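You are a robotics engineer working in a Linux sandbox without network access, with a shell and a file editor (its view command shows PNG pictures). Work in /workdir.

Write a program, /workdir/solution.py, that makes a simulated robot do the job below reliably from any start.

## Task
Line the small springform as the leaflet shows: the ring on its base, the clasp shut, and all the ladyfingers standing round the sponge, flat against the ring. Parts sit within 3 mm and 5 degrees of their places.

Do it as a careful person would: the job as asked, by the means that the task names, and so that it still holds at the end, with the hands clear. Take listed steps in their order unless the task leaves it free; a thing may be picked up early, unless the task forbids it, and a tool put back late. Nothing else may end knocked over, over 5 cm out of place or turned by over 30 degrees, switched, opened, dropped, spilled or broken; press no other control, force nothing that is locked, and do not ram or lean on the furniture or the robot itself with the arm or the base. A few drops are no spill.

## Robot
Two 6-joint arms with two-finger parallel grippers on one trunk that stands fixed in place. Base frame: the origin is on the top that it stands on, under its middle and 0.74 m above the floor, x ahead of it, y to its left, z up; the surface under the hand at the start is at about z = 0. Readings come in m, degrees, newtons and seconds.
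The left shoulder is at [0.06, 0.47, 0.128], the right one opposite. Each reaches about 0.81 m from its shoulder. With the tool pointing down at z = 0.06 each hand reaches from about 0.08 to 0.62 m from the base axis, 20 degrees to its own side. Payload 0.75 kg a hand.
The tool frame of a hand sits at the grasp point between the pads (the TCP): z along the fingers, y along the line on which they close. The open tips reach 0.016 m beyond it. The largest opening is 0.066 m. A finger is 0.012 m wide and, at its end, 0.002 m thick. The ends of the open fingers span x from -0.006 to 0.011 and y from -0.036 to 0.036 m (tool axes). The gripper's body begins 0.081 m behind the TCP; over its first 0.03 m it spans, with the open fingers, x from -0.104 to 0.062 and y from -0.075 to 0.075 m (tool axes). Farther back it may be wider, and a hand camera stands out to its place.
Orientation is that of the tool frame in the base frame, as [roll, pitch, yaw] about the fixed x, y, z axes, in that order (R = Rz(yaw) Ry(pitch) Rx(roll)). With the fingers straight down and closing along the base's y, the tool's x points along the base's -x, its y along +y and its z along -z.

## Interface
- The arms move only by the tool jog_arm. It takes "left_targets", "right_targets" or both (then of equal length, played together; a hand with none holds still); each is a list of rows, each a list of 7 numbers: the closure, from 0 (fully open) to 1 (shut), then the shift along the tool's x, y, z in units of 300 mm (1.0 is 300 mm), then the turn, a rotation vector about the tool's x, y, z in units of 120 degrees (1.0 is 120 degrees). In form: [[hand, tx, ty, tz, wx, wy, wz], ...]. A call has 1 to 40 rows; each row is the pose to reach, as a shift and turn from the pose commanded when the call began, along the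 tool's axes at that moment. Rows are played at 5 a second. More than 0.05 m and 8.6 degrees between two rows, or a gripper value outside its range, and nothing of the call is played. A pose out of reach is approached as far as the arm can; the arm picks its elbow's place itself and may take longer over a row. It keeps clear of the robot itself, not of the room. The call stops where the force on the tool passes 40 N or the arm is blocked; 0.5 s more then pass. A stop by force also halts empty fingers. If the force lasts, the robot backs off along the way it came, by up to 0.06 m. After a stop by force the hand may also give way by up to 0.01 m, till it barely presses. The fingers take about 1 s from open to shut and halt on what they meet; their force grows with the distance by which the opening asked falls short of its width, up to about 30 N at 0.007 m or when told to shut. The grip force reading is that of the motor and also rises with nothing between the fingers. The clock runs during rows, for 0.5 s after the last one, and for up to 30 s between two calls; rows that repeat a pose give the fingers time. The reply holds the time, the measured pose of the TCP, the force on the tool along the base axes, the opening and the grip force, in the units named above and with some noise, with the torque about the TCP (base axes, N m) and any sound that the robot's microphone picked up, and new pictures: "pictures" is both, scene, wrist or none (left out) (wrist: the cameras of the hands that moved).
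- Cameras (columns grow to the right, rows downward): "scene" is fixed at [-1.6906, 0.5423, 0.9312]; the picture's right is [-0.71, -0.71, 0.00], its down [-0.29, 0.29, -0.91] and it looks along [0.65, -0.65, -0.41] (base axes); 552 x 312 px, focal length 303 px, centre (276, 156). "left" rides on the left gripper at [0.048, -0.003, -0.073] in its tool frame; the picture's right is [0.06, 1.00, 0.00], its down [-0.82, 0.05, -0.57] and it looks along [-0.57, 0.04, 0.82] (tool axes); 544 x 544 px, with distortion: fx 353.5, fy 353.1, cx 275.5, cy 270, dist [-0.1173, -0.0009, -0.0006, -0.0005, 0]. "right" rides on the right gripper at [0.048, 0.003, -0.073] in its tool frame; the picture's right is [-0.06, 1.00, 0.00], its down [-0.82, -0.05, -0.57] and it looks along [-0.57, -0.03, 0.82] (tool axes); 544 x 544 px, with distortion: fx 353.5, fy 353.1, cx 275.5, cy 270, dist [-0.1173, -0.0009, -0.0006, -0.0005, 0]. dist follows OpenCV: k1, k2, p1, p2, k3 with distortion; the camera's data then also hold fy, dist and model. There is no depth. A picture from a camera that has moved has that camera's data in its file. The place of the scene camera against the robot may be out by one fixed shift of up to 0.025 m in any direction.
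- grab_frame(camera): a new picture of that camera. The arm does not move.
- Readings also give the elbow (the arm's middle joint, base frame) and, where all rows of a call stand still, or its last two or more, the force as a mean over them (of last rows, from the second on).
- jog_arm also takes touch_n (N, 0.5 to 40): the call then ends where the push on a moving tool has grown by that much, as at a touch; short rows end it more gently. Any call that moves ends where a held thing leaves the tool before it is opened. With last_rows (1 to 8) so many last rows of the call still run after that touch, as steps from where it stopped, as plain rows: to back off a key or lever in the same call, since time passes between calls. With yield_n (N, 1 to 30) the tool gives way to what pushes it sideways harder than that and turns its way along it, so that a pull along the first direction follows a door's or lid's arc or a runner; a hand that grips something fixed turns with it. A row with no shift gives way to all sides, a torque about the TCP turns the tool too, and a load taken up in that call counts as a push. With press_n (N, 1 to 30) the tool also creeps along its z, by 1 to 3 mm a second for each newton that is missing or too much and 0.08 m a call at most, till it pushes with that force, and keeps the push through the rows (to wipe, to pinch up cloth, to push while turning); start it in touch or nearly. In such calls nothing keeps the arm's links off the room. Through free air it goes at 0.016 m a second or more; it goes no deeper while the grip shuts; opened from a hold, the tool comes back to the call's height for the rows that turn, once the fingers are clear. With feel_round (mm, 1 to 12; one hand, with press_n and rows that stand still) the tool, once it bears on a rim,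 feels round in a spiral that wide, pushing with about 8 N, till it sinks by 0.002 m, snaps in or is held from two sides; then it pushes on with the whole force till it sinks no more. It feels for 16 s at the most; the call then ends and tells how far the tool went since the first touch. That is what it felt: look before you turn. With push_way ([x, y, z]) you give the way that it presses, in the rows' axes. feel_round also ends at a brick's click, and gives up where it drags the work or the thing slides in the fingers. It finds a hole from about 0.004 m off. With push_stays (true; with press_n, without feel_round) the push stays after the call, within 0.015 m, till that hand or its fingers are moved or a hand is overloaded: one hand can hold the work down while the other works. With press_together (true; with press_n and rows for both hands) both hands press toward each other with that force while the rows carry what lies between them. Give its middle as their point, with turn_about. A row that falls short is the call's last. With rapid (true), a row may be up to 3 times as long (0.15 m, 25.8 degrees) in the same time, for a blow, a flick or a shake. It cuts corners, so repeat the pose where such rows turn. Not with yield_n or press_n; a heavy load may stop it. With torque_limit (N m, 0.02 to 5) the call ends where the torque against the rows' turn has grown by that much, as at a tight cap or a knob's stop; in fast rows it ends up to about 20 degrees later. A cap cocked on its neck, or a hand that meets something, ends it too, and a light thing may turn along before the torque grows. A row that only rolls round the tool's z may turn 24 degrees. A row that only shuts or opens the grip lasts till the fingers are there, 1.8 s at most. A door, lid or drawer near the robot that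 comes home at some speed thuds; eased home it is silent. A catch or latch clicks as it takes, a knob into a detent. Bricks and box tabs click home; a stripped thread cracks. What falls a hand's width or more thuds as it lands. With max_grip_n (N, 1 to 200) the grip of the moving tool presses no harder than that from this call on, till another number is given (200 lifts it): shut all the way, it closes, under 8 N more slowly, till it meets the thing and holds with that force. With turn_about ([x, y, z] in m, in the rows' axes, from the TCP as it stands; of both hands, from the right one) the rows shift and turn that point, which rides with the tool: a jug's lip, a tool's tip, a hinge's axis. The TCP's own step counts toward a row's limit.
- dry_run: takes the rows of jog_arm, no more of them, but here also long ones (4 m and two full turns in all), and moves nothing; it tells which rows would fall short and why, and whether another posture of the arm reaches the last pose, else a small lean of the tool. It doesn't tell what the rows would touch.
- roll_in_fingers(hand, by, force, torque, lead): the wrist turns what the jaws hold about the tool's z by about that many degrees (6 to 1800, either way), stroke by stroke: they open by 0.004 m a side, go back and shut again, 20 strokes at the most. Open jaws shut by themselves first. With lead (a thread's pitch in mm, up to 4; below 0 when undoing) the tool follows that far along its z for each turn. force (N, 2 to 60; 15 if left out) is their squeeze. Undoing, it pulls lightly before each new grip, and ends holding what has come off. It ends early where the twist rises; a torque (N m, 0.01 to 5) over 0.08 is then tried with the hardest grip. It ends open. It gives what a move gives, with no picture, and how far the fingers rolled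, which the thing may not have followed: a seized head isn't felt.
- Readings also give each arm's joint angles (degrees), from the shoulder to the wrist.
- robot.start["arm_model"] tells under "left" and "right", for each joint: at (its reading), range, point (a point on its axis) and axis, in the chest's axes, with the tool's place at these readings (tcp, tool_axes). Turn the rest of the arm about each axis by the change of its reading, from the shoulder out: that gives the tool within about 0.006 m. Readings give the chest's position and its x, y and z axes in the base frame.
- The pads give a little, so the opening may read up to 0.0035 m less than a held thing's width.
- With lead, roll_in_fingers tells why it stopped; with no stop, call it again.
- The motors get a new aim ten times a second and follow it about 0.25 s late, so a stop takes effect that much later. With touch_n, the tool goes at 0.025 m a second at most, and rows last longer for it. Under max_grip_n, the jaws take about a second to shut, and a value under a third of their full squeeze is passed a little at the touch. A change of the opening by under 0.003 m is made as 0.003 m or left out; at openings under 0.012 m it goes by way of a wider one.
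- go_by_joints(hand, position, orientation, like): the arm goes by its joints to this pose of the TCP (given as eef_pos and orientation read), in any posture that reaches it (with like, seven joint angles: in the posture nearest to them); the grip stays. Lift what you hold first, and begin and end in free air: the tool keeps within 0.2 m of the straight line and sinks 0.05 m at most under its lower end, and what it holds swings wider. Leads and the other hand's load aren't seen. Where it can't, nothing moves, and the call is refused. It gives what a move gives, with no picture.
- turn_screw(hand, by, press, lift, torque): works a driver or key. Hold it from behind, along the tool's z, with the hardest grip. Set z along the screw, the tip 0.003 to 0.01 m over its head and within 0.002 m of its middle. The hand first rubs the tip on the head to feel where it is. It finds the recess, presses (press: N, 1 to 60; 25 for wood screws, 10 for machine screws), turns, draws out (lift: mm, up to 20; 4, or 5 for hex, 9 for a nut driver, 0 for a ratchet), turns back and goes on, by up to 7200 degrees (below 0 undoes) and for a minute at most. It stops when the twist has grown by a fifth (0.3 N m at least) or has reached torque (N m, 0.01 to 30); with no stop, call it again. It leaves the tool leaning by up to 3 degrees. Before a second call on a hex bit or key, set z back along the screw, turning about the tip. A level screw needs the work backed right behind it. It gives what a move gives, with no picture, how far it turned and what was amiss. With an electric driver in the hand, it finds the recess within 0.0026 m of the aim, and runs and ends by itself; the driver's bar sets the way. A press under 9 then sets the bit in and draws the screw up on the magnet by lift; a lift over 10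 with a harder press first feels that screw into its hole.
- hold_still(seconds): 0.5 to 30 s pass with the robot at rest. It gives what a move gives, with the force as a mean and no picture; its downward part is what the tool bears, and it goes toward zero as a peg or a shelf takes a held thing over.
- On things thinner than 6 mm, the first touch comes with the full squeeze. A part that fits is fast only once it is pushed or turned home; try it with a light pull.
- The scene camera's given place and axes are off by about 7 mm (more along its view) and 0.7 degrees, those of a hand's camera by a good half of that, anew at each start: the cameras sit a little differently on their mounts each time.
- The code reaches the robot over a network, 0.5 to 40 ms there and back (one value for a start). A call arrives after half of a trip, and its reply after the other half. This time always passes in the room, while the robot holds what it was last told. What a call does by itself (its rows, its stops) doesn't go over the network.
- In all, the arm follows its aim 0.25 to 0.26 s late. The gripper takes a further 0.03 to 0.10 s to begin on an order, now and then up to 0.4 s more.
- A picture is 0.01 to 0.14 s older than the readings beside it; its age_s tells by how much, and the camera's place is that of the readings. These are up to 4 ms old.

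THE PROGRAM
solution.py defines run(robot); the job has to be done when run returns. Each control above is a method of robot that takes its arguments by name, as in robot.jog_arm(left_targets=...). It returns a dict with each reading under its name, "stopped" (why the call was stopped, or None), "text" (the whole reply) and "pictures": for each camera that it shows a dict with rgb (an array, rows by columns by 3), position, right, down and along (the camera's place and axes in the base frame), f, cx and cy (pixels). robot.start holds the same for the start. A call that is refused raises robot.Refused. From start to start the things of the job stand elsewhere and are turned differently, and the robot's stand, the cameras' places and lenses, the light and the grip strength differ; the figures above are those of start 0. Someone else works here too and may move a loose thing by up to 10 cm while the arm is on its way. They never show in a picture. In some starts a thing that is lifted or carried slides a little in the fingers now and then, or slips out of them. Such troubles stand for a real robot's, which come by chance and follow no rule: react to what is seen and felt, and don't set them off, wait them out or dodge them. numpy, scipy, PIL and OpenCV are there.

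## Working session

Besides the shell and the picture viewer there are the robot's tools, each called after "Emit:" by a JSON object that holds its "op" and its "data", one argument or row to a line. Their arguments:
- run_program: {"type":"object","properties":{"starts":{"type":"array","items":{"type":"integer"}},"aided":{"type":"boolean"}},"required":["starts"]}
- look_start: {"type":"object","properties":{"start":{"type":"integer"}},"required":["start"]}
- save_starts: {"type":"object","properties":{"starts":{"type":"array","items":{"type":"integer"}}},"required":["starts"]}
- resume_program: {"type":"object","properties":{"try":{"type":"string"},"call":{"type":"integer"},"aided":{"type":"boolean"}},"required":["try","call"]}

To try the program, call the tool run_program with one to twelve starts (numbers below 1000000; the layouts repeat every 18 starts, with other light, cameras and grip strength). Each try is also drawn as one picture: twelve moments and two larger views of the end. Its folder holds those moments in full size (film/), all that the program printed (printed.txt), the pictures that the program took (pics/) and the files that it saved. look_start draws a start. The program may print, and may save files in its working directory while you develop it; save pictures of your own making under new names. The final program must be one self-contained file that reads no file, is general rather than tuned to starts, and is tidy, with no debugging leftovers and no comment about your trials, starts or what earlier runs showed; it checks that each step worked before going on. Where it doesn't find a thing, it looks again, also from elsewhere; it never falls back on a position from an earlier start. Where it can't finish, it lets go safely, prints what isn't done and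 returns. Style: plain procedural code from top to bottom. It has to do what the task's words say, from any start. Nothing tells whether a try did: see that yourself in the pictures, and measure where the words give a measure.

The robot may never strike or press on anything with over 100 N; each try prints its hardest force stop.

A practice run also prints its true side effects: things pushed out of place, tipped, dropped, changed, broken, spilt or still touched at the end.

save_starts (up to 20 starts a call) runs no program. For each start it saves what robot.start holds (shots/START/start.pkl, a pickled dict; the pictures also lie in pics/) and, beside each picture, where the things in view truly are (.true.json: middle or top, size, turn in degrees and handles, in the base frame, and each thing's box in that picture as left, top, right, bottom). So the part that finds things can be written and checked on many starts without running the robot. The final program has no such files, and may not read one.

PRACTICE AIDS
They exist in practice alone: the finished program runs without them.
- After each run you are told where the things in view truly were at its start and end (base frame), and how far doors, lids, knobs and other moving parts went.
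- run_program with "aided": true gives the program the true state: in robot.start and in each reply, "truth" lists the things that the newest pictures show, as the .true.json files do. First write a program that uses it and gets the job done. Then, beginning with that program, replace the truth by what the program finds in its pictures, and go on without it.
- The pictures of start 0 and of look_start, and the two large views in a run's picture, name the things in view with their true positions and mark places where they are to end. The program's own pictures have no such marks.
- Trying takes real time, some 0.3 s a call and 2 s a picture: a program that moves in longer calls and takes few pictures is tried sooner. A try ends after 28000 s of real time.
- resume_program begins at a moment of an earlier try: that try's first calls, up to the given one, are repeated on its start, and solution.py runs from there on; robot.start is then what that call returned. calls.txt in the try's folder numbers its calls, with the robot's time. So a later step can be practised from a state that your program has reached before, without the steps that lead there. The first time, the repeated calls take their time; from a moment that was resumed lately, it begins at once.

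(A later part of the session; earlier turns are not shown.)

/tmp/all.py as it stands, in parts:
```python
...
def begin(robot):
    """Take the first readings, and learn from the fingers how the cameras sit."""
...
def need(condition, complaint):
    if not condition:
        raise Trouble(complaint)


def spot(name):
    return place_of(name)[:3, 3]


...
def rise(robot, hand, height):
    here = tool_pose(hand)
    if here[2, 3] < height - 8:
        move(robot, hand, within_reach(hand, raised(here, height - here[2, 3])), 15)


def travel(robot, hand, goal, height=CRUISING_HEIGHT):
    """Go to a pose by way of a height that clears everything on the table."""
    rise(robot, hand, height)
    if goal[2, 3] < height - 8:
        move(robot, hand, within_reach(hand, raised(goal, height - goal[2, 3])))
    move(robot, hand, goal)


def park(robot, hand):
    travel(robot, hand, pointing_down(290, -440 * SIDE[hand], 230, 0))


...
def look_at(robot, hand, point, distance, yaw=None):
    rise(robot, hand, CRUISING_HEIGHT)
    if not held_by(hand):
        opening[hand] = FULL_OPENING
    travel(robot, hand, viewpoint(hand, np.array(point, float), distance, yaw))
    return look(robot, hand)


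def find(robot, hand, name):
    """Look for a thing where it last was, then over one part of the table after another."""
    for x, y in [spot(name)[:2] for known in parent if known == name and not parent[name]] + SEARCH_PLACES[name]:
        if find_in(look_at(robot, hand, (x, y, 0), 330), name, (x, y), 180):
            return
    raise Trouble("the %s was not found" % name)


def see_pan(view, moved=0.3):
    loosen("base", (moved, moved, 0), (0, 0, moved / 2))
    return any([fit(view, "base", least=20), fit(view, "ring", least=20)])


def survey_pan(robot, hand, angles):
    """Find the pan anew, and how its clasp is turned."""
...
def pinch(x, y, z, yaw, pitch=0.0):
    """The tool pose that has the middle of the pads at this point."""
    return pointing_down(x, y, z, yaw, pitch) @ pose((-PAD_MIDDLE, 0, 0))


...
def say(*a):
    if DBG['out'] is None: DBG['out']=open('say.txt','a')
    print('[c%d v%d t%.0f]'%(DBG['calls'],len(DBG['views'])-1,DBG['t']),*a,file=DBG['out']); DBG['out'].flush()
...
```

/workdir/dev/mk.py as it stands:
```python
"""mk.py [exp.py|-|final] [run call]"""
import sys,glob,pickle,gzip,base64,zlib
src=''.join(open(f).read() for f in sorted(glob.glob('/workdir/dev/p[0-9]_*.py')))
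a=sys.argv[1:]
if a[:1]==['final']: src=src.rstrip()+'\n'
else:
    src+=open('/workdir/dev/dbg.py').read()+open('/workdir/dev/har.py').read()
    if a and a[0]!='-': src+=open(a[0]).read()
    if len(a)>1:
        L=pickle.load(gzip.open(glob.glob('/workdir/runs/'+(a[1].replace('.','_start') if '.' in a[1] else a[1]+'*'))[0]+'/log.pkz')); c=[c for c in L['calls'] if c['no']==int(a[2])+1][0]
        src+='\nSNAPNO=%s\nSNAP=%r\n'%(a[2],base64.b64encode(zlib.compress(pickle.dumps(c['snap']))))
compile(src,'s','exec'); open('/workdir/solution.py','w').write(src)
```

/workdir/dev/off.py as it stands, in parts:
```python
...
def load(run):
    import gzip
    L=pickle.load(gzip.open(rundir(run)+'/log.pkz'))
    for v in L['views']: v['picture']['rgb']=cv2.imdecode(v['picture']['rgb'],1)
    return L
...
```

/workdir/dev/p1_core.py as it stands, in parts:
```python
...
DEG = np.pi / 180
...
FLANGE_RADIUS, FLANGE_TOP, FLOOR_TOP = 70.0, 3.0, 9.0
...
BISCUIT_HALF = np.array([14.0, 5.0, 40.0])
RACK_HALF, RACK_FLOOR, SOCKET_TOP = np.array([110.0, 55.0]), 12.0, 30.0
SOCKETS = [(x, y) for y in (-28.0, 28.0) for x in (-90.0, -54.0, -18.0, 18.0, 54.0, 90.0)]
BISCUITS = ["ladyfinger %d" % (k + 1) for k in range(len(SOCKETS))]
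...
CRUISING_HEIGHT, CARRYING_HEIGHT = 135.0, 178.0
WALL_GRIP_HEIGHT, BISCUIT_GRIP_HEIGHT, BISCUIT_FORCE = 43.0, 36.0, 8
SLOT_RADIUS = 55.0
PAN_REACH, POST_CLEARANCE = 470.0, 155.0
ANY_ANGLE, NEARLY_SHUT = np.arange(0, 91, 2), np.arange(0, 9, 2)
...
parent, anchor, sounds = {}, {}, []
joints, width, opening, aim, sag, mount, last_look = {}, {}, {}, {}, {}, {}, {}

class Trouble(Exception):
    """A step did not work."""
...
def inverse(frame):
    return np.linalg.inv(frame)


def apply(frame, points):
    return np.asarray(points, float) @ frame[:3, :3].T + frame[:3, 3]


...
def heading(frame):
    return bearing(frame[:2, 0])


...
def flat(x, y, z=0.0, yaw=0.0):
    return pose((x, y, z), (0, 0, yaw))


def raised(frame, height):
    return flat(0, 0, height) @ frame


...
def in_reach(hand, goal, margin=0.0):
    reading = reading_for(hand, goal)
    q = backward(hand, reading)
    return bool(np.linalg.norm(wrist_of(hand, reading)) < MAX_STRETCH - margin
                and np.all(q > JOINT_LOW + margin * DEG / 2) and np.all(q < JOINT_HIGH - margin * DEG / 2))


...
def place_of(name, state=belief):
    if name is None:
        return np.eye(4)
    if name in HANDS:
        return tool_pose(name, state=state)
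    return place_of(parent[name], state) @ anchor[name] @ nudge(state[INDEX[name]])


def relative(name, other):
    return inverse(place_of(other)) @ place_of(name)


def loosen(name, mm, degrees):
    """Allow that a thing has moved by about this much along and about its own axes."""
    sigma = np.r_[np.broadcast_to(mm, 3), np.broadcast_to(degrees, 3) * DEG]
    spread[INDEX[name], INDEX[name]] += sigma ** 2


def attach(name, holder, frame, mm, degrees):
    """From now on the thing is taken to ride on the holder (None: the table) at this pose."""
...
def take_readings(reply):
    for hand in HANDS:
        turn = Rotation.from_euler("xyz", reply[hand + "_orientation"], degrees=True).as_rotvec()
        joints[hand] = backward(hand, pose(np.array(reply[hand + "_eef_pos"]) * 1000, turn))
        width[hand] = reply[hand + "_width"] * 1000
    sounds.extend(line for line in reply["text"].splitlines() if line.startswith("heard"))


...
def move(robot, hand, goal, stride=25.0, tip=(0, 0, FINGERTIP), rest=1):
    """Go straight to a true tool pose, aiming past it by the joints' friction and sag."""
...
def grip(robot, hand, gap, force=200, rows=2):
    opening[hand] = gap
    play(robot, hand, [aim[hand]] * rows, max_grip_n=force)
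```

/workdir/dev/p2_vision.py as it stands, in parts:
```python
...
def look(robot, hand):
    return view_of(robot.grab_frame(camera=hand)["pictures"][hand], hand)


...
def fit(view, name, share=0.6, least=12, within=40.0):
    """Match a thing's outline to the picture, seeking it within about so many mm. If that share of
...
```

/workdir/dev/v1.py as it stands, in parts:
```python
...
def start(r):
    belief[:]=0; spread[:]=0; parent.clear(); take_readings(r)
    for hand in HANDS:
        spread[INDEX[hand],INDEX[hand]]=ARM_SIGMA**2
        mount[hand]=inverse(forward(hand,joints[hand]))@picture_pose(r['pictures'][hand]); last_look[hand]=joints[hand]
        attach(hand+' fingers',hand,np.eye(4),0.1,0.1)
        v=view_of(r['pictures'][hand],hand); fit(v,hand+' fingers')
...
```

View /workdir/start0/pics/000_left.png

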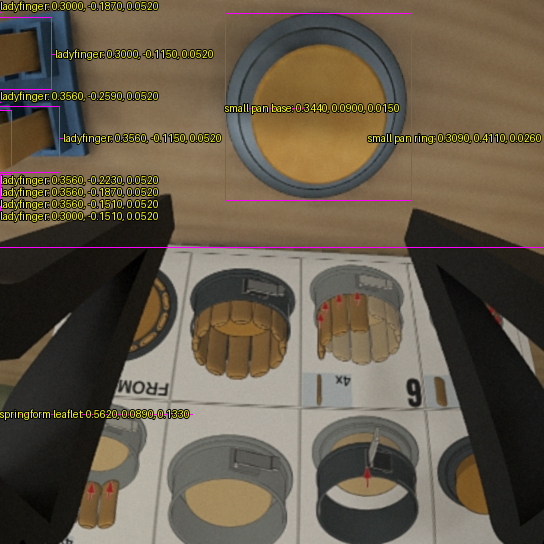

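```bash
cd /workdir; ls runs/013_start2 runs/012_start2; cat dev/re1.py dev/sv.py dev/sm.py dev/crop.py dev/x4.py dev/x5.py dev/x6.py; cat runs/013_start2/say.txt | head -120
```

```text
runs/012_start2:
calls.txt
film
film.png
log.pkz
pics
printed.txt
say.txt
solution.py

runs/013_start2:
calls.txt
film
film.png
log.pkz
pics
printed.txt
say.txt
solution.py
exec(open('off.py').read()); quiet()
for run in runs(*sys.argv[2:]):
    L=load(run); out=[]
    for i,r in enumerate(L['views']):
        if not r['fits'] or r['fits'][0]['name'] not in sys.argv[1].split(','): continue
        restore(r['snap']); v=mkview(r); seen=set()
        for f in r['fits']:
            if f['name'] in seen or f['name'] not in sys.argv[1].split(','): continue
            seen.add(f['name']); ok=fit(v,f['name'],within=3 if 'guess' in f['args'][1] else 40); g=DBG['views'][-1]['fits'][-1]
            if 'good' in f and 'good' in g: out.append('%d%s %.0f%s>%.0f%s'%(i,f['name'][0],100*f['good'].mean(),'' if f['ok'] else '!',100*g['good'].mean(),'' if ok else '!'))
    print(run,'grain %.2f'%v['grain'],*out,sep=', ')
"""sv.py run ncols scale height [indices a-b] [nomarks]"""
exec(open('/workdir/dev/off.py').read())
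V=load(sys.argv[1])['views']; I=[]
for a in sys.argv[5:]:
    if a[0].isdigit(): a=list(map(int,a.split('-'))); I+=range(a[0],min(a[-1]+1,len(V)))
I=I or range(len(V))
show([V[i] for i in I],int(sys.argv[2]),float(sys.argv[3]),int(sys.argv[4]),'nomarks' not in sys.argv,list(I))
"""sm.py ncols scale height run:i,j,a-b ... [nomarks] [gamma]"""
exec(open('/workdir/dev/off.py').read())
R=[];lab=[]
for a in sys.argv[4:]:
    if ':' not in a: continue
    run,ids=a.split(':'); V=load(run.replace('.','_start')+'/../'+run.replace('.','_start') if 0 else run)['views']
    for x in ids.split(','):
        x=list(map(int,x.split('-')))
        for i in range(x[0],min(x[-1]+1,len(V))):
            if 'gamma' in sys.argv: V[i]['picture']['rgb']=(255*(V[i]['picture']['rgb']/255)**0.6).astype(np.uint8)
            R.append(V[i]); lab.append(f'{run}:{i}')
show(R,int(sys.argv[1]),float(sys.argv[2]),int(sys.argv[3]),'nomarks' not in sys.argv,lab)
"""crop.py ncols size run:i[:name] ..."""
exec(open('/workdir/dev/off.py').read())
ims=[]; S=int(sys.argv[2]); Ls={}
for a in sys.argv[3:]:
    run,i,*nm=a.split(':'); L=Ls.setdefault(run,None) or load(run); Ls[run]=L; r=L['views'][int(i)]
    F=[f for f in r['fits'] if 'p' in f and (nm[0] if nm else 'lady') in f['name']]
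    P=np.vstack([f['p'] for f in F]); c=(P.min(0)+P.max(0))/2; s=max(np.ptp(P,axis=0).max()*0.62,30); k=S/2/s
    M=np.array([[k,0,S/2-k*c[0]],[0,k,S/2-k*c[1]]]); im=cv2.warpAffine(r['picture']['rgb'][:,:,::-1],M,(S,S),flags=cv2.INTER_CUBIC)
    im=(255*(im/255)**0.7).astype(np.uint8)
    for f in F:
        for p,g in zip(f['p'],f['good']): cv2.circle(im,tuple(int(round(x)) for x in M@np.r_[p,1]),1,(0,255,0) if g else (0,0,255),-1)
    cv2.putText(im,a,(3,S-5),0,0.45,(0,255,255)); ims.append(im)
sheet(ims,int(sys.argv[1]),'/workdir/pics/a.png')

def experiment(robot):
    begin(robot)
    for step in (set_ring_on_base, shut_clasp, bring_pan):
        for k in range(3):
            try: step(robot); break
            except Trouble as t:
                say('TROUBLE',t); rise(robot,'left',135)
            finally: tell('base','ring','clasp')
        else: return
    survey_pan(robot,'right',NEARLY_SHUT); tell('base','ring','clasp')
    for yaw in (0,90):
        v=look_at(robot,'right',apply(place_of('ring'),(-10,-50,40)),170,yaw*DEG); see_pan(v); find_lever(v,10,NEARLY_SHUT)

def experiment(robot):
    v=look_at(robot,'right',spot('base'),260); see_pan(v,3); find_lever(v,10,NEARLY_SHUT)
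    for k, name in enumerate(BISCUITS[:3]):
        take_biscuit(robot, name)
        stand_biscuit(robot, name, (15 + 30 * k) * DEG, 3)
    v=look_at(robot,'right',spot('base'),260); see_pan(v)
    for n in in_pan(): fit(v,n); check(n)

def experiment(robot):
    begin(robot)
    park(robot,'left')
    find_rack(robot)
    left=list(BISCUITS[1:5])
    def g(gap,f,rows=1):
        t=DBG['t']
        try: _grip(robot,'right',gap,f,rows)
        except Trouble: pass
        return width['right'],DBG['last']['right_finger_force'],DBG['t']-t
    def nxt():
        name=left.pop(); g(26,200); sounds.clear()
        travel(robot, "right", raised(biscuit_grip(place_of(name)), 45))
        for height in (22, 0):
            view = look(robot, "right"); fit(view, "rack"); fit(view, name)
            move(robot, "right", raised(biscuit_grip(place_of(name)), height), 8)
    nxt(); out=[]
    for k in range(30):
        g(26+k%5*0.3,8); g(17+k%7*0.3,8); a=g(11.7+(k%3-1)*0.6,200)[0]; b,f,t=g(a-3.6,8)
        _move(robot,'right',raised(tool_pose('right'),1.5 if k%2==0 else -1.5)); f2=DBG['last']['right_finger_force']
        out.append('%.1f>%.1f/%.0f'%(a,b,f)+('(then %.0f)'%f2 if abs(f2-f)>1 else ''))
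        if sounds: out.append('%.1f BROKE'%a); nxt()
    say('RES',*sorted(out))
    g(26,200); rise(robot,'right',135)
[c102 v-1 t139] move right [ 160.1 -141.6  160.2] yaw 73 err [-1.6 -4.1 -9.2] [-1.5  0.2 -0.1] F [-1.5, -6.2, -1.8] w 66.0
[c103 v0 t139]   fit base OK n133 q0.94 chi10 d14.6 (182.0 -70.5 0.2 yaw 7.2 lean 0.0) 
[c103 v0 t139]   fit ring OK n105 q1.00 chi6 d0.5 (-0.7 -1.0 3.6 yaw -130.3 lean 0.1) base
[c103 v0 t139]   fit ring OK n104 q1.00 chi0 d0.1 (-0.7 -1.0 3.6 yaw -140.3 lean 0.1) base
[c103 v0 t139]   fit lever unseen 0
[c104 v0 t141] move right [ 329.7 -135.1  132. ] yaw 11 err [ 1.3  2.8 -2.5] [ 0.3  0.2 -0.1] F [-5.8, -7.6, -2.2] w 26.0
[c105 v1 t141]   fit rack OK n72 q1.00 chi6 d4.5 (369.4 -217.7 0.0 yaw -78.4 lean 0.0) 
[c105 v1 t141]   fit ladyfinger 1 OK n54 q1.00 chi6 d1.3 (-89.9 -28.8 51.9 yaw 89.9 lean 0.4) rack
[c106 v1 t143] move right [ 325.6 -135.4  108.9] yaw 12 err [1.4 1.5 0.7] [ 0.4  0.4 -0.1] F [1.0, 0.6, 2.1] w 26.0
[c107 v2 t143]   fit rack OK n69 q1.00 chi1 d0.3 (368.4 -218.4 -0.0 yaw -78.2 lean 0.0) 
[c107 v2 t143]   fit ladyfinger 1 OK n72 q1.00 chi0 d0.2 (-89.9 -28.8 51.9 yaw 89.9 lean 0.3) rack
[c108 v2 t144] move right [ 325.6 -135.6   86.9] yaw 12 err [ 0.5  0.3 -0.4] [ 0.5  0.2 -0.1] F [1.3, 0.2, 3.3] w 26.0
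[c109 v2 t147] grip right (0, 4) {} w 8.8 f 15.6 F [1.4, -0.5, 3.4]
[c110 v2 t149] move right [ 325.8 -135.6  178. ] yaw 12 err [ 0.  -2.  -1.3] [-0.2  0.1 -0.1] F [0.3, -0.9, -4.6] w 8.8
[c111 v2 t151] move right [ 168.9 -122.9  175.4] yaw -18 err [-0.1  1.   2.5] [ 0.2 -0.1  0.1] F [3.1, 8.3, 1.9] w 8.8
[c112 v3 t151]   fit ladyfinger 1 OK n67 q0.90 chi4 d0.4 (4.4 0.0 34.3 | -0.2 179.2 -0.6) right
[c112 v3 t151]   fit base OK n112 q0.95 chi5 d3.5 (181.5 -70.5 0.2 yaw 4.7 lean 0.0) 
[c112 v3 t151]   fit ring OK n47 q0.96 chi6 d0.5 (-0.7 -0.9 3.7 yaw -130.3 lean 0.1) base
[c112 v3 t151]    CHECK ladyfinger 1 r 52.4 az 18.1 z 142.8 out 0.6 tang -0.9 yaw 0.4 TRUE r 52.2 az 19.3 z 144 tilt 1
[c113 v3 t154] move right [ 169.4 -123.2  137.6] yaw -18 err [-1.5  1.7 -0.7] [ 0.  -0.1 -0.3] F [0.3, 1.1, 3.3] w 8.8
[c114 v4 t154]   fit ladyfinger 1 OK n68 q0.93 chi1 d0.1 (4.3 0.0 34.3 | 0.1 178.9 -0.7) right
[c114 v4 t154]   fit base OK n86 q0.99 chi1 d0.5 (182.0 -71.7 0.2 yaw 3.7 lean 0.0) 
[c114 v4 t154]   fit ring OK n30 q0.93 chi1 d0.1 (-0.8 -0.9 3.7 yaw -130.3 lean 0.1) base
[c114 v4 t154]    CHECK ladyfinger 1 r 50.3 az 16.5 z 101.7 out 0.1 tang -0.4 yaw 1.9 TRUE r 49.6 az 17.2 z 103 tilt 0
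[c115 v4 t155] move right [ 167.9 -124.7  121.6] yaw -20 err [0.3 0.7 1.2] [ 0.1 -0.3  1. ] F [0.1, 1.4, 3.4] w 8.8
[c116 v4 t156] move right [ 166.5 -125.9  108.6] yaw -21 err [-0.9  0.1 -0.1] [-0.1 -0.3  0.1] F [1.0, 1.7, 2.0] w 8.8
[c117 v5 t156]   fit ladyfinger 1 OK n68 q1.00 chi0 d0.1 (4.3 -0.0 34.3 | 0.2 178.9 -0.6) right
[c117 v5 t156]   fit base OK n88 q0.94 chi1 d0.3 (182.2 -72.2 0.2 yaw 3.4 lean 0.0) 
[c117 v5 t156]   fit ring unseen 4
[c117 v5 t156]    CHECK ladyfinger 1 r 55.3 az 15.9 z 73.3 out -0.0 tang -0.2 yaw 0.6 TRUE r 55.4 az 15.9 z 75 tilt 0
[c118 v5 t158] move right [ 166.1 -125.8   96.7] yaw -21 err [-0.6 -0.6  0.3] [-0.  -0.2  0.8] F [-0.1, 0.7, 3.5] w 8.8
[c119 v5 t159] move right [ 165.5 -125.7   85.7] yaw -22 err [ 0.6  0.4 -0.2] [-0.1 -0.4 -0.2] F [0.4, 0.9, 2.4] w 8.8
[c120 v6 t159]   fit ladyfinger 1 OK n67 q0.96 chi1 d0.2 (4.4 0.1 34.2 | 0.1 178.8 -0.7) right
[c120 v6 t159]   fit base OK n54 q0.89 chi0 d0.2 (182.3 -72.2 0.2 yaw 3.3 lean 0.0) 
[c120 v6 t159]   fit ring unseen 6
[c120 v6 t159]    CHECK ladyfinger 1 r 54.1 az 15.8 z 50.4 out 0.0 tang -0.5 yaw -1.1 TRUE r 54.1 az 16.6 z 53 tilt 0
[c121 v6 t160] grip right (22, 4) {} w 21.8 f 0.0 F [1.3, 2.0, 2.5]
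[c122 v6 t162] move right [ 165.1 -125.8  135. ] yaw -22 err [-0.5  0.1  0.3] [-0.1  0.1  0.3] F [-0.6, 1.2, -4.2] w 21.8
[c123 v7 t162]   fit base OK n95 q0.94 chi0 d0.1 (182.3 -72.3 0.2 yaw 3.3 lean 0.0) 
[c123 v7 t162]   fit ring OK n25 q0.96 chi0 d0.1 (-0.8 -0.8 3.7 yaw -130.3 lean 0.1) base
[c123 v7 t162]   fit ladyfinger 1 OK n67 q0.93 chi1 d1.1 (53.0 14.3 46.5 yaw 103.8 lean 1.0) ring
[c123 v7 t162]    CHECK ladyfinger 1 r 54.9 az 15.1 z 49.5 out 0.4 tang -0.9 yaw -1.3 TRUE r 54.4 az 15.6 z 49 tilt 0
[c124 v7 t165] move right [ 333.3 -172.5  132. ] yaw 12 err [ 2.2 -3.5 -2.1] [-0.3  0.2  0.3] F [-5.8, -6.8, -1.5] w 25.8
[c125 v8 t165]   fit rack OK n75 q1.00 chi22 d2.2 (367.7 -219.5 0.0 yaw -78.3 lean 0.0) 
[c125 v8 t165]   fit ladyfinger 2 OK n56 q0.98 chi3 d0.9 (-53.9 -28.7 52.0 yaw 89.9 lean 0.3) rack
[c126 v8 t166] move right [ 332.1 -172.   109. ] yaw 12 err [0.3 0.4 0.7] [ 0.1 -0.3  0.5] F [0.9, 0.2, 2.1] w 25.8
[c127 v9 t166]   fit rack OK n56 q1.00 chi1 d0.2 (367.4 -219.7 0.0 yaw -78.2 lean 0.0) 
[c127 v9 t166]   fit ladyfinger 2 OK n73 q0.97 chi1 d0.2 (-53.9 -28.8 51.9 yaw 90.0 lean 0.1) rack
[c128 v9 t168] move right [ 331.9 -171.9   87. ] yaw 12 err [-0.8  1.2  0.3] [ 0.2 -0.3  0.5] F [1.8, 1.0, 3.7] w 25.8
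[c129 v9 t170] grip right (0, 4) {} w 9.6 f 2.8 F [-1.6, -3.2, 0.7]
[c130 v9 t172] move right [ 329.3 -171.6  178. ] yaw 12 err [-1.4 -1.  -0.9] [-0.3  0.4 -0.2] F [-0.7, -0.2, -5.0] w 9.6
[c131 v9 t174] move right [ 193.2 -122.2  174.5] yaw 12 err [-3.4  0.7  2.5] [ 0.3 -0.1  0.3] F [1.9, 3.2, -1.0] w 9.6
[c132 v10 t174]   fit ladyfinger 2 OK n69 q0.78 chi7 d0.9 (1.8 -0.0 33.4 | -0.9 178.8 -0.9) right
[c132 v10 t174]   fit base OK n81 q0.94 chi3 d1.5 (182.1 -71.4 0.2 yaw 3.8 lean 0.0) 
[c132 v10 t174]   fit ring OK n49 q0.78 chi1 d0.2 (-0.8 -0.8 3.8 yaw -130.1 lean 0.1) base
[c132 v10 t174]    CHECK ladyfinger 2 r 50.4 az 43.3 z 142.5 out 0.6 tang -1.1 yaw 5.4 TRUE r 50.6 az 45.1 z 144 tilt 3
[c133 v10 t177] move right [ 194.4 -122.6  136.9] yaw 12 err [ 0.1  1.7 -1.1] [-0.  -0.3 -0.6] F [-0.1, 0.5, 2.9] w 9.6
[c134 v11 t177]   fit ladyfinger 2 OK n68 q0.93 chi1 d0.2 (1.7 -0.0 33.5 | -1.4 178.6 -0.7) right
[c134 v11 t177]   fit base OK n66 q1.00 chi1 d0.3 (182.3 -71.9 0.2 yaw 3.7 lean 0.0) 
[c134 v11 t177]   fit ring OK n29 q0.86 chi0 d0.1 (-0.9 -0.8 3.8 yaw -130.1 lean 0.1) base
[c134 v11 t177]    CHECK ladyfinger 2 r 49.9 az 49.3 z 101.3 out -0.2 tang -0.6 yaw -2.1 TRUE r 49.7 az 51.2 z 103 tilt 2
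[c135 v11 t178] move right [ 193.8 -124.6  121. ] yaw 12 err [0.  0.3 0.1] [-0.2 -0.1 -0.7] F [0.6, 1.1, 3.1] w 9.6
[c136 v11 t180] move right [ 193.2 -126.3  108. ] yaw 11 err [-0.9 -0.   1. ] [-0.2 -0.2  0.3] F [0.9, 0.3, 3.1] w 9.6
[c137 v12 t180]   fit ladyfinger 2 OK n54 q0.85 chi2 d0.2 (1.6 0.1 33.6 | -1.4 178.5 -1.0) right
[c137 v12 t180]   fit base OK n65 q1.00 chi1 d0.3 (182.3 -71.9 0.2 yaw 3.7 lean 0.0) 
[c137 v12 t180]   fit ring unseen 3
[c137 v12 t180]    CHECK ladyfinger 2 r 55.0 az 45.9 z 74.3 out -0.0 tang -0.3 yaw 0.6 TRUE r 55.1 az 47.5 z 77 tilt 2
[c138 v12 t181] move right [ 192.5 -126.3   96.1] yaw 10 err [-0.6  0.5 -0.7] [-0.1 -0.2  0.9] F [0.7, 0.7, 2.2] w 9.6
[c139 v12 t182] move right [ 192.  -126.5   85.1] yaw 9 err [0.  1.2 0. ] [-0.1 -0.4 -0.1] F [0.7, 1.0, 3.0] w 9.6
[c140 v13 t182]   fit ladyfinger 2 OK n27 q1.00 chi0 d0.0 (1.6 0.1 33.6 | -1.4 178.5 -0.9) right
[c140 v13 t182]   fit base OK n37 q1.00 chi0 d0.2 (182.3 -72.1 0.2 yaw 3.7 lean 0.0) 
[c140 v13 t182]   fit ring unseen 5
[c140 v13 t182]    CHECK ladyfinger 2 r 53.6 az 45.7 z 50.6 out -0.2 tang -0.4 yaw -0.9 TRUE r 53.9 az 46.7 z 53 tilt 2
[c141 v13 t184] grip right (22, 4) {} w 21.6 f 0.0 F [0.1, 0.7, 3.4]
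[c142 v13 t186] move right [ 191.  -124.7  135. ] yaw 9 err [ 0.1 -1.   0.4] [-0.2  0.1  0.1] F [0.5, -0.7, -4.8] w 21.6
[c143 v14 t186]   fit base OK n74 q0.97 chi0 d0.3 (182.1 -72.2 0.2 yaw 3.7 lean 0.0) 
[c143 v14 t186]   fit ring OK n35 q0.91 chi2 d0.2 (-0.9 -0.8 3.8 yaw -130.0 lean 0.1) base
[c143 v14 t186]   fit ladyfinger 2 OK n51 q0.65 chi6 d2.1 (39.6 37.5 47.4 yaw 137.1 lean 1.8) ring
[c143 v14 t186]    CHECK ladyfinger 2 r 54.5 az 43.5 z 50.4 out 0.6 tang -1.7 yaw 3.6 TRUE r 45.4 az 50.0 z 48 tilt 20
[c144 v14 t188] move right [ 339.3 -207.5  132. ] yaw 12 err [ 1.5 -2.5 -0.5] [-0.1 -0.4 -0.1] F [-6.3, -6.0, -1.9] w 25.6
[c145 v15 t188]   fit rack OK n67 q1.00 chi11 d1.6 (366.5 -219.5 0.0 yaw -78.1 lean 0.0) 
[c145 v15 t188]   fit ladyfinger 3 OK n57 q1.00 chi2 d0.7 (-17.8 -28.6 52.0 yaw 90.0 lean 0.2) rack
[c146 v15 t189] move right [ 338.5 -207.1  109. ] yaw 12 err [0.4 0.7 1.2] [-0.1 -0.2  0.3] F [1.7, 1.6, 3.1] w 25.6
[c147 v16 t189]   fit rack OK n67 q1.00 chi0 d0.0 (366.4 -219.5 0.0 yaw -78.1 lean 0.0) 
[c147 v16 t189]   fit ladyfinger 3 OK n73 q0.99 chi1 d0.2 (-17.8 -28.7 51.9 yaw 90.0 lean 0.2) rack
[c148 v16 t191] move right [ 338.4 -207.1   87. ] yaw 12 err [-0.1  0.1  0.1] [-0.1 -0.3  0.5] F [1.6, 1.2, 4.1] w 25.6
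[c149 v16 t193] grip right (0, 4) {} w 9.0 f 11.7 F [-0.8, -0.7, 1.1]
[c150 v16 t195] move right [ 338.  -207.1  178. ] yaw 12 err [ 0.2 -1.1  0.4] [-0.4  0.2  0.1] F [1.4, 1.4, -2.3] w 9.0
[c151 v16 t198] move right [ 218.1 -108.9  175.1] yaw 42 err [-1.6  1.4 -1.3] [ 0.3  0.1 -0. ] F [-3.2, -7.5, -1.7] w 9.0
[c152 v17 t198]   fit ladyfinger 3 OK n67 q0.88 chi6 d0.4 (3.5 0.1 33.8 | -0.7 178.9 -0.6) right
[c152 v17 t198]   fit base OK n92 q0.97 chi3 d1.1 (182.0 -71.2 0.2 yaw 3.5 lean 0.0) 
[c152 v17 t198]   fit ring OK n49 q0.88 chi1 d0.2 (-1.0 -0.8 3.8 yaw -130.1 lean 0.1) base
[c152 v17 t198]    CHECK ladyfinger 3 r 49.8 az 77.8 z 139.7 out 0.5 tang -1.3 yaw 0.5 TRUE r 50.2 az 78.6 z 141 tilt 3
[c153 v17 t200] move right [ 218.6 -108.4  137.3] yaw 42 err [ 0.  -0.1 -0.7] [0.  0.  0.2] F [0.5, 2.0, 2.2] w 9.0
[c154 v18 t200]   fit ladyfinger 3 OK n68 q0.78 chi2 d0.1 (3.4 -0.0 33.8 | -1.3 178.6 -0.2) right
[c154 v18 t200]   fit base OK n71 q1.00 chi0 d0.2 (182.2 -71.5 0.2 yaw 3.4 lean 0.0) 
[c154 v18 t200]   fit ring OK n26 q0.88 chi0 d0.1 (-0.9 -0.8 3.8 yaw -130.1 lean 0.1) base
[c154 v18 t200]    CHECK ladyfinger 3 r 51.8 az 78.6 z 101.8 out -0.2 tang -0.4 yaw -0.8 TRUE r 52.3 az 79.5 z 104 tilt 1
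[c155 v18 t201] move right [ 218.9 -110.2  121.3] yaw 41 err [ 1.2  0.3 -0.7] [ 0.1 -0.4  0.4] F [-0.1, 1.0, 3.7] w 9.0
[c156 v18 t203] move right [ 219.3 -111.9  108.3] yaw 40 err [-0.1  1.   1.1] [-0.3 -0.4  0.2] F [1.3, 0.8, 2.5] w 9.0
[c157 v19 t203]   fit ladyfinger 3 OK n61 q0.95 chi1 d0.1 (3.3 0.0 33.8 | -0.9 178.4 -0.5) right
[c157 v19 t203]   fit base OK n65 q1.00 chi1 d0.2 (182.1 -71.5 0.2 yaw 3.5 lean 0.0) 
[c157 v19 t203]   fit ring unseen 5
[c157 v19 t203]    CHECK ladyfinger 3 r 53.8 az 77.6 z 74.5 out -0.3 tang -0.4 yaw -0.8 TRUE r 53.8 az 78.0 z 77 tilt 1
[c158 v19 t204] move right [ 218.8 -112.3   96.3] yaw 40 err [-0.8  0.5 -0.4] [-0.1 -0.4  1.2] F [2.2, 0.3, 3.8] w 9.0
[c159 v19 t205] move right [ 218.4 -112.7   85.3] yaw 39 err [-1.2  0.1 -0.2] [-0.4 -0.4 -0.2] F [1.8, 1.4, 2.7] w 9.0
[c160 v20 t205]   fit ladyfinger 3 OK n45 q0.91 chi0 d0.1 (3.2 0.0 33.8 | -0.6 178.4 -0.6) right
[c160 v20 t205]   fit base OK n38 q1.00 chi0 d0.1 (182.1 -71.5 0.2 yaw 3.5 lean 0.0) 
[c160 v20 t205]   fit ring unseen 5
[c160 v20 t205]    CHECK ladyfinger 3 r 54.0 az 74.7 z 50.4 out -0.4 tang -0.2 yaw 0.2 TRUE r 54.0 az 75.0 z 53 tilt 1
[c161 v20 t207] grip right (22, 4) {} w 22.0 f 0.0 F [-0.2, 1.7, 3.0]
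[c162 v20 t209] move right [ 216.5 -112.3  135. ] yaw 39 err [-0.6 -0.6 -1.3] [-0.5  0.1  0. ] F [-0.5, 0.1, -3.8] w 22.0
[c163 v21 t209]   fit base OK n73 q0.95 chi1 d0.3 (182.1 -71.5 0.2 yaw 3.5 lean 0.0) 
[c163 v21 t209]   fit ring OK n34 q0.94 chi0 d0.1 (-1.0 -0.8 3.8 yaw -130.1 lean 0.1) base
[c163 v21 t209]   fit ladyfinger 3 OK n59 q0.90 chi1 d1.1 (14.6 52.2 46.3 yaw 165.4 lean 0.3) ring
[c163 v21 t209]    CHECK ladyfinger 3 r 54.2 az 74.4 z 49.3 out -0.1 tang -0.3 yaw 1.0 TRUE r 54.7 az 75.8 z 49 tilt 0
[c164 v21 t211] move right [ 157.9 -144.5  160.2] yaw 73 err [-0.   0.3  3.8] [ 0.5 -0.6  0.3] F [2.6, 7.2, 2.1] w 65.6
[c165 v22 t211]   fit base OK n121 q0.96 chi3 d1.0 (181.7 -72.0 0.2 yaw 3.9 lean 0.0) 
[c165 v22 t211]   fit ring OK n110 q0.99 chi3 d0.1 (-1.0 -0.8 3.8 yaw -130.1 lean 0.2) base
[c165 v22 t211]   fit ladyfinger 1 OK n31 q0.84 chi1 d0.8 (52.9 14.5 45.7 yaw 103.8 lean 0.7) ring
```

```bash
cd /workdir; ls pics; cd dev; python3 sv.py 013.2 4 0.6 400 3-7 10-14 21-22
```

```text
a.png
all.png
allsc.png
```

View /workdir/pics/a.png

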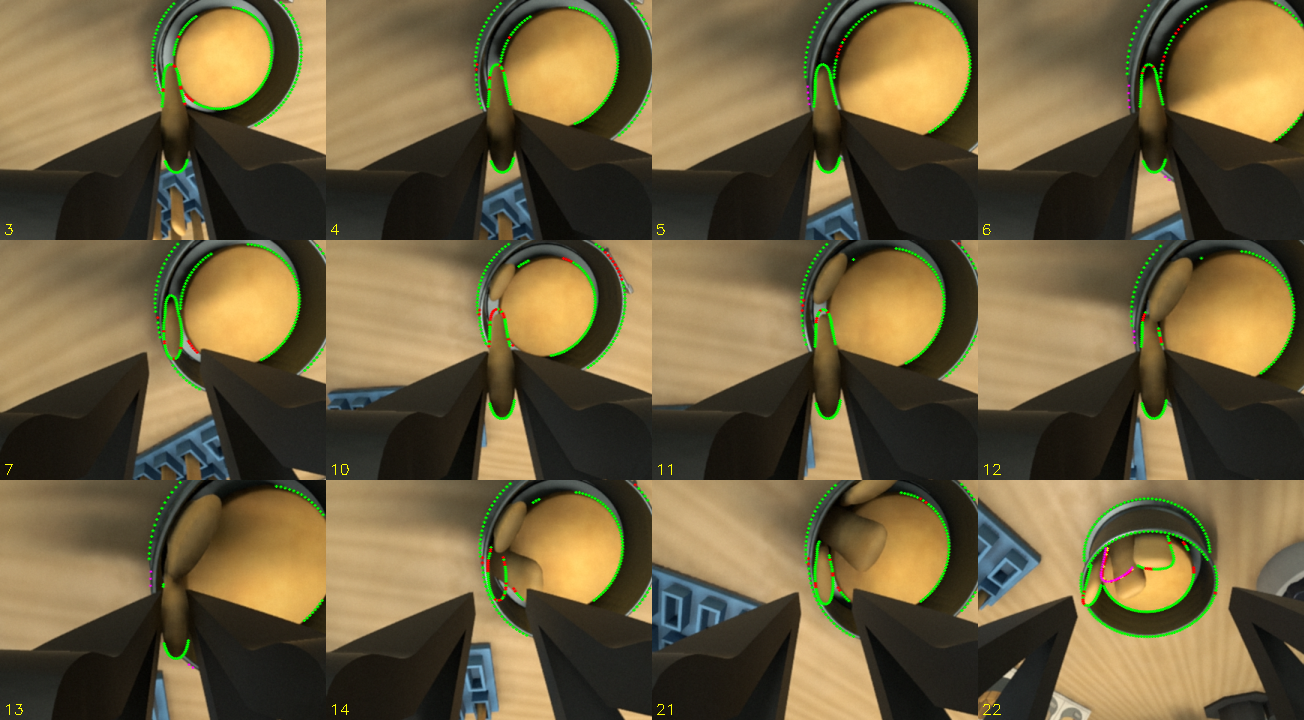

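```bash
cd /workdir; ls shots shots/1 shots/1/pics | head -40; cat > /tmp/lf.py <<'E'
import pickle,cv2,numpy as np,glob
ims=[]
for s in (1,2,3,5,7,11):
    d=pickle.load(open(f'/workdir/shots/{s}/start.pkl','rb'))
    im=d['pictures']['left']['rgb'][::-1,::-1,::-1][:330]
    ims.append((255*(im/255)**0.8).astype(np.uint8))
cv2.imwrite('/workdir/pics/a.png',np.vstack([np.hstack(ims[:3]),np.hstack(ims[3:])]))
E
python3 /tmp/lf.py
```

```text
shots:
0
1
10
11
12
13
14
15
16
17
2
3
4
5
6
7
8
9

shots/1:
pics
start.pkl

shots/1/pics:
000_left.json
000_left.png
000_left.true.json
000_right.json
000_right.png
000_right.true.json
000_scene.json
000_scene.png
000_scene.true.json
```

View /workdir/pics/a.png

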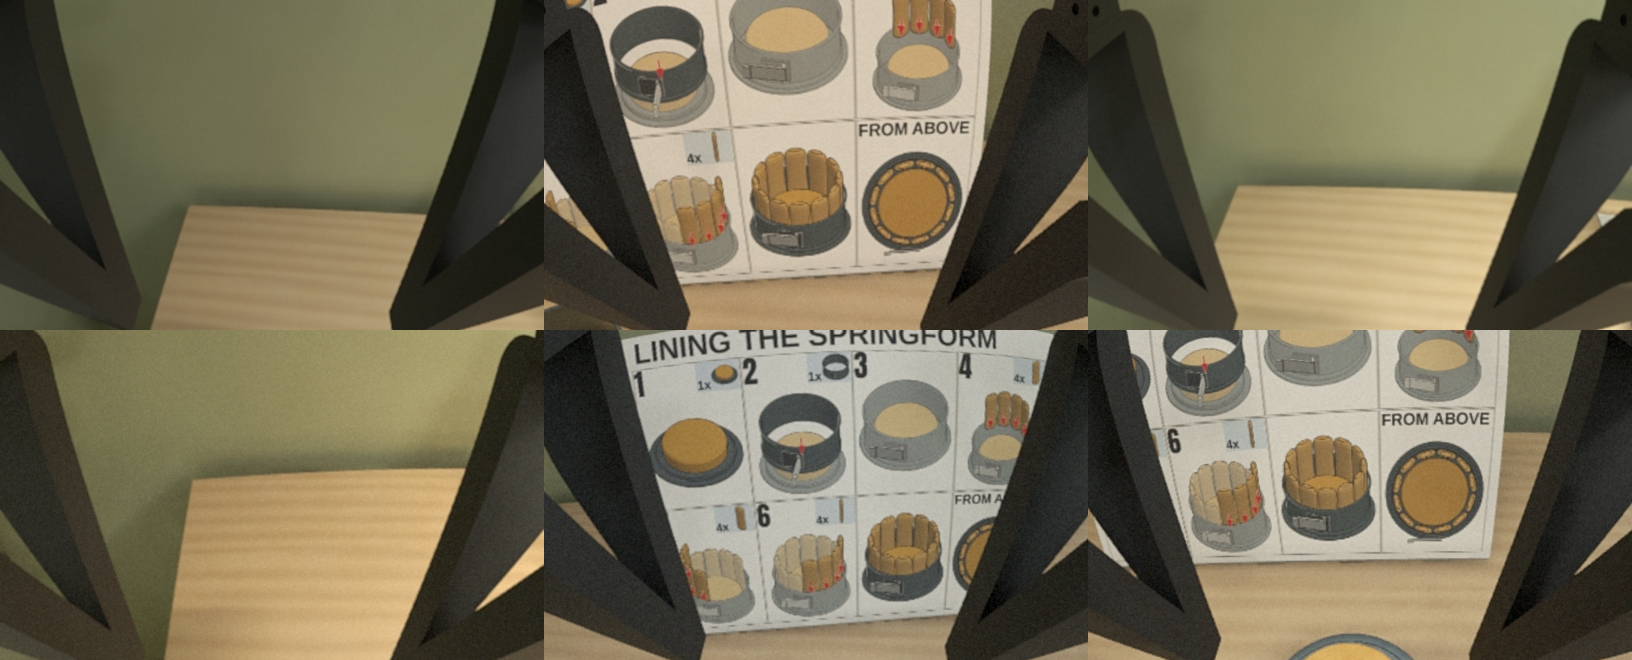

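```bash
cd /workdir/dev; mkdir -p old/b; cp p?_*.py old/b/
python3 - <<'E'
import re
s=open('p1_core.py').read()
s=s.replace("SLOT_RADIUS = 55.0\n","SLOT_RADIUS = 55.4\nSLOTS = (45 + 30 * np.arange(12) + np.array([0.8, 0.5, 0.25, 0, 0, 0, 0, 0, -0.25, -0.5, -0.8, 0])) * DEG\n")
s=s.replace("joints, width, opening, aim, sag, mount, last_look = {}, {}, {}, {}, {}, {}, {}","joints, width, squeeze, opening, aim, sag, mount, last_look = {}, {}, {}, {}, {}, {}, {}, {}")
s=s.replace('''        width[hand] = reply[hand + "_width"] * 1000\n''','''        width[hand], squeeze[hand] = reply[hand + "_width"] * 1000, reply[hand + "_finger_force"]\n''')
open('p1_core.py','w').write(s)
E
cat > p5_line.py <<'E'
# ---------------------------------------------------------------- the ladyfingers

def socket_pose(name):
    return flat(*SOCKETS[BISCUITS.index(name)], RACK_FLOOR + BISCUIT_HALF[2], np.pi / 2)


def slot_pose(name, inward=0.0, aside=0.0):
    """A ladyfinger's place in the ring's frame: x along the wall, y toward the sponge."""
    floor = apply(relative("base", "ring"), (0, 0, FLOOR_TOP))[2]
    azimuth = SLOTS[BISCUITS.index(name)] + aside / SLOT_RADIUS
    return flat(0, 0, floor + BISCUIT_HALF[2], azimuth) @ flat(SLOT_RADIUS - inward, 0, 0, np.pi / 2)


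def find_rack(robot):
    first = "rack" not in parent
    find(robot, "right", "rack")
    for name in BISCUITS if first else ():
        attach(name, "rack", socket_pose(name), (0.5, 0.5, 0.2), 0.5)
    need(fit(look_at(robot, "right", spot("rack"), 260, heading(place_of("rack")) + np.pi / 2), "rack"),
         "the rack has been moved")


def handy(frame, hold):
    """Of the two tool poses that hold a ladyfinger standing there, the one that turns the wrist less."""
    holds = [frame @ flat(0, 0, 0, yaw) @ hold for yaw in (0, np.pi)]
    return min(holds, key=lambda tool: tool[0, 0] + 0.2 * tool[1, 0] - 3 * in_reach("right", tool, 6))


def biscuit_grip(frame):
    return handy(frame, pinch(0, 0, BISCUIT_GRIP_HEIGHT, 0))


def grip_gently(robot, name):
    """Shut to a hair over a ladyfinger's thickness, then onto it: met at speed, it would break."""
    gap = 11.3
    for _ in range(6):
        grip(robot, "right", gap, rows=1)
        if 10.5 < width["right"] < 11.95:
            grip(robot, "right", width["right"] - 3.5, BISCUIT_FORCE, rows=1)
            attach(name, "right", relative(name, "right"), (0.7, 1, 0.5), (1.5, 1, 2))
            return
        gap += 0.5 * (11.3 - width["right"])
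        grip(robot, "right", 17, rows=1)
    raise Trouble("the fingers did not close as asked")


def see_held(view, name):
    for slide in (0.1, 3):
        loosen(name, (slide, 0.1, slide), (0.2, 2 * slide, 0.2))
        if width["right"] > 5 and fit(view, name):
            return
    raise Trouble(name + " has slipped")


def take_biscuit(robot, name):
    opening["right"] = 26
    travel(robot, "right", raised(biscuit_grip(place_of(name)), 45))
    for height in (22, 0):
        view = look(robot, "right")
        need(fit(view, "rack") and fit(view, name), name + " is not where it was")
        move(robot, "right", raised(biscuit_grip(place_of(name)), height), 8)
    grip(robot, "right", 17, rows=1)
    grip_gently(robot, name)
    rise(robot, "right", CARRYING_HEIGHT)


def carry_to(robot, name, frame, stride):
    held = relative(name, "right")
    move(robot, "right", handy(place_of("ring") @ frame, inverse(held)), stride, apply(held, (0, 0, -20)))


def stand_biscuit(robot, name):
    room = 0 if name in (BISCUITS[0], BISCUITS[-1]) else 2
    for height, inward, aside in ((90, 7, 1), (42, 6, 1), (25, 0, 0.7), (10, 0, 0.3), (-2, 0, 0)):
        carry_to(robot, name, raised(slot_pose(name, inward, aside * room), height), 20 if height > 60 else 6)
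        view = look(robot, "right")
        see_held(view, name)
        need(see_pan(view, 0.1) or height < 30, "the pan has been moved")
        check(name)
    grip(robot, "right", 20, BISCUIT_FORCE)
    attach(name, "ring", relative(name, "ring"), (1, 1, 1), 2)
    rise(robot, "right", CRUISING_HEIGHT)
    view = look(robot, "right")
    see_pan(view)
    fit(view, name)
    check(name)


def check(name):
    pass


def line_pan(robot):
    survey_pan(robot, "right", NEARLY_SHUT)
    for name in BISCUITS:
        take_biscuit(robot, name)
        stand_biscuit(robot, name)


def run(robot):
    begin(robot)
    for step in (set_ring_on_base, shut_clasp, bring_pan, line_pan):
        step(robot)
    park(robot, "right")
E
cat > x5.py <<'E'

def experiment(robot):
    v=look_at(robot,'right',spot('base'),260); see_pan(v,3)
    for name in BISCUITS:
        try:
            take_biscuit(robot, name)
            stand_biscuit(robot, name)
        except Trouble as t:
            say('TROUBLE',t); look(robot,'right'); rise(robot,'right',180); look(robot,'right'); return
    for yaw in (0,60):
        v=look_at(robot,'right',spot('base')+(0,0,50),230,yaw*DEG); see_pan(v)
        for n in BISCUITS: fit(v,n); check(n)
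E
python3 mk.py x5.py 012.2 101
```

```text
(no output)
```

Emit:
{"op": "resume_program", "data": {
  "try": "012_start2",
  "call": 101,
  "aided": true
}}

```text
start 2: the program ran to its end; ended at 441 s after 270 calls; force stops 0; side effects: none; picture: runs/021_start2/film.png
truly, at the start (base frame, m): small pan base middle [0.329, 0.025, 0.015], turned 135.0 degrees; small pan ring middle [0.371, 0.248, 0.026], turned -91.0 degrees; ladyfinger middle [0.407, -0.296, 0.052], turned -167.0 degrees; ladyfinger middle [0.399, -0.261, 0.052], turned -167.0 degrees; ladyfinger middle [0.391, -0.226, 0.052], turned -167.0 degrees; ladyfinger middle [0.383, -0.191, 0.052], turned -167.0 degrees; ladyfinger middle [0.375, -0.156, 0.052], turned -167.0 degrees; ladyfinger middle [0.368, -0.121, 0.052], turned -167.0 degrees; ladyfinger middle [0.352, -0.309, 0.052], turned -167.0 degrees; ladyfinger middle [0.344, -0.273, 0.052], turned -167.0 degrees; ladyfinger middle [0.336, -0.238, 0.052], turned -167.0 degrees; ladyfinger middle [0.329, -0.203, 0.052], turned -167.0 degrees; ladyfinger middle [0.321, -0.168, 0.052], turned -167.0 degrees; ladyfinger middle [0.313, -0.133, 0.052], turned -167.0 degrees; striped tea towel middle [0.37, -0.43, 0.023], its own corners [[0.37, -0.462, 0.001], [0.48, -0.37, 0.009], [0.367, -0.375, 0.039], [0.214, -0.519, 0.001]], 21% lying open; springform leaflet middle [0.586, 0.119, 0.133], turned -86.0 degrees
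truly, at the end (base frame, m): small pan base middle [0.174, -0.072, 0.015], turned 143.0 degrees; small pan ring middle [0.172, -0.072, 0.029], turned -126.0 degrees; ladyfinger middle [0.155, -0.123, 0.049], turned 160.0 degrees; ladyfinger middle [0.132, -0.109, 0.049], turned 128.0 degrees; ladyfinger middle [0.118, -0.081, 0.049], turned -80.0 degrees; ladyfinger middle [0.121, -0.054, 0.049], turned -108.0 degrees; ladyfinger middle [0.136, -0.03, 0.049], turned -138.0 degrees; ladyfinger middle [0.163, -0.018, 0.049], turned -169.0 degrees; ladyfinger middle [0.191, -0.02, 0.049], turned 162.0 degrees; ladyfinger middle [0.216, -0.037, 0.049], turned 132.0 degrees; ladyfinger middle [0.227, -0.062, 0.049], turned 102.0 degrees; ladyfinger middle [0.225, -0.089, 0.049], turned -108.0 degrees; ladyfinger middle [0.208, -0.113, 0.049], turned -138.0 degrees; ladyfinger middle [0.182, -0.127, 0.049], turned -172.0 degrees; small pan clasp middle [0.124, -0.02, 0.031], turned to 0.0 degrees (shut 0.0, open 90.0); biscuit rack middle [0.354, -0.22, 0.015], turned -78.0 degrees
truly, parts that move: small pan clasp turns from 0 (shut) to 90 (open) degrees: 0 at the start, 0 to 0 on the way, 0 at the end; cream bakery box lid turns from 90 (shut) to 0 (open) degrees: 0 at the start, 0 to 0 on the way, 0 at the end; cream bakery box right lid wing turns from 90 (shut) to 0 (open) degrees: 0 at the start, 0 to 0 on the way, 0 at the end; cream bakery box right side turns from 90 (shut) to 0 (open) degrees: 0 at the start, 0 to 0 on the way, 0 at the end
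```

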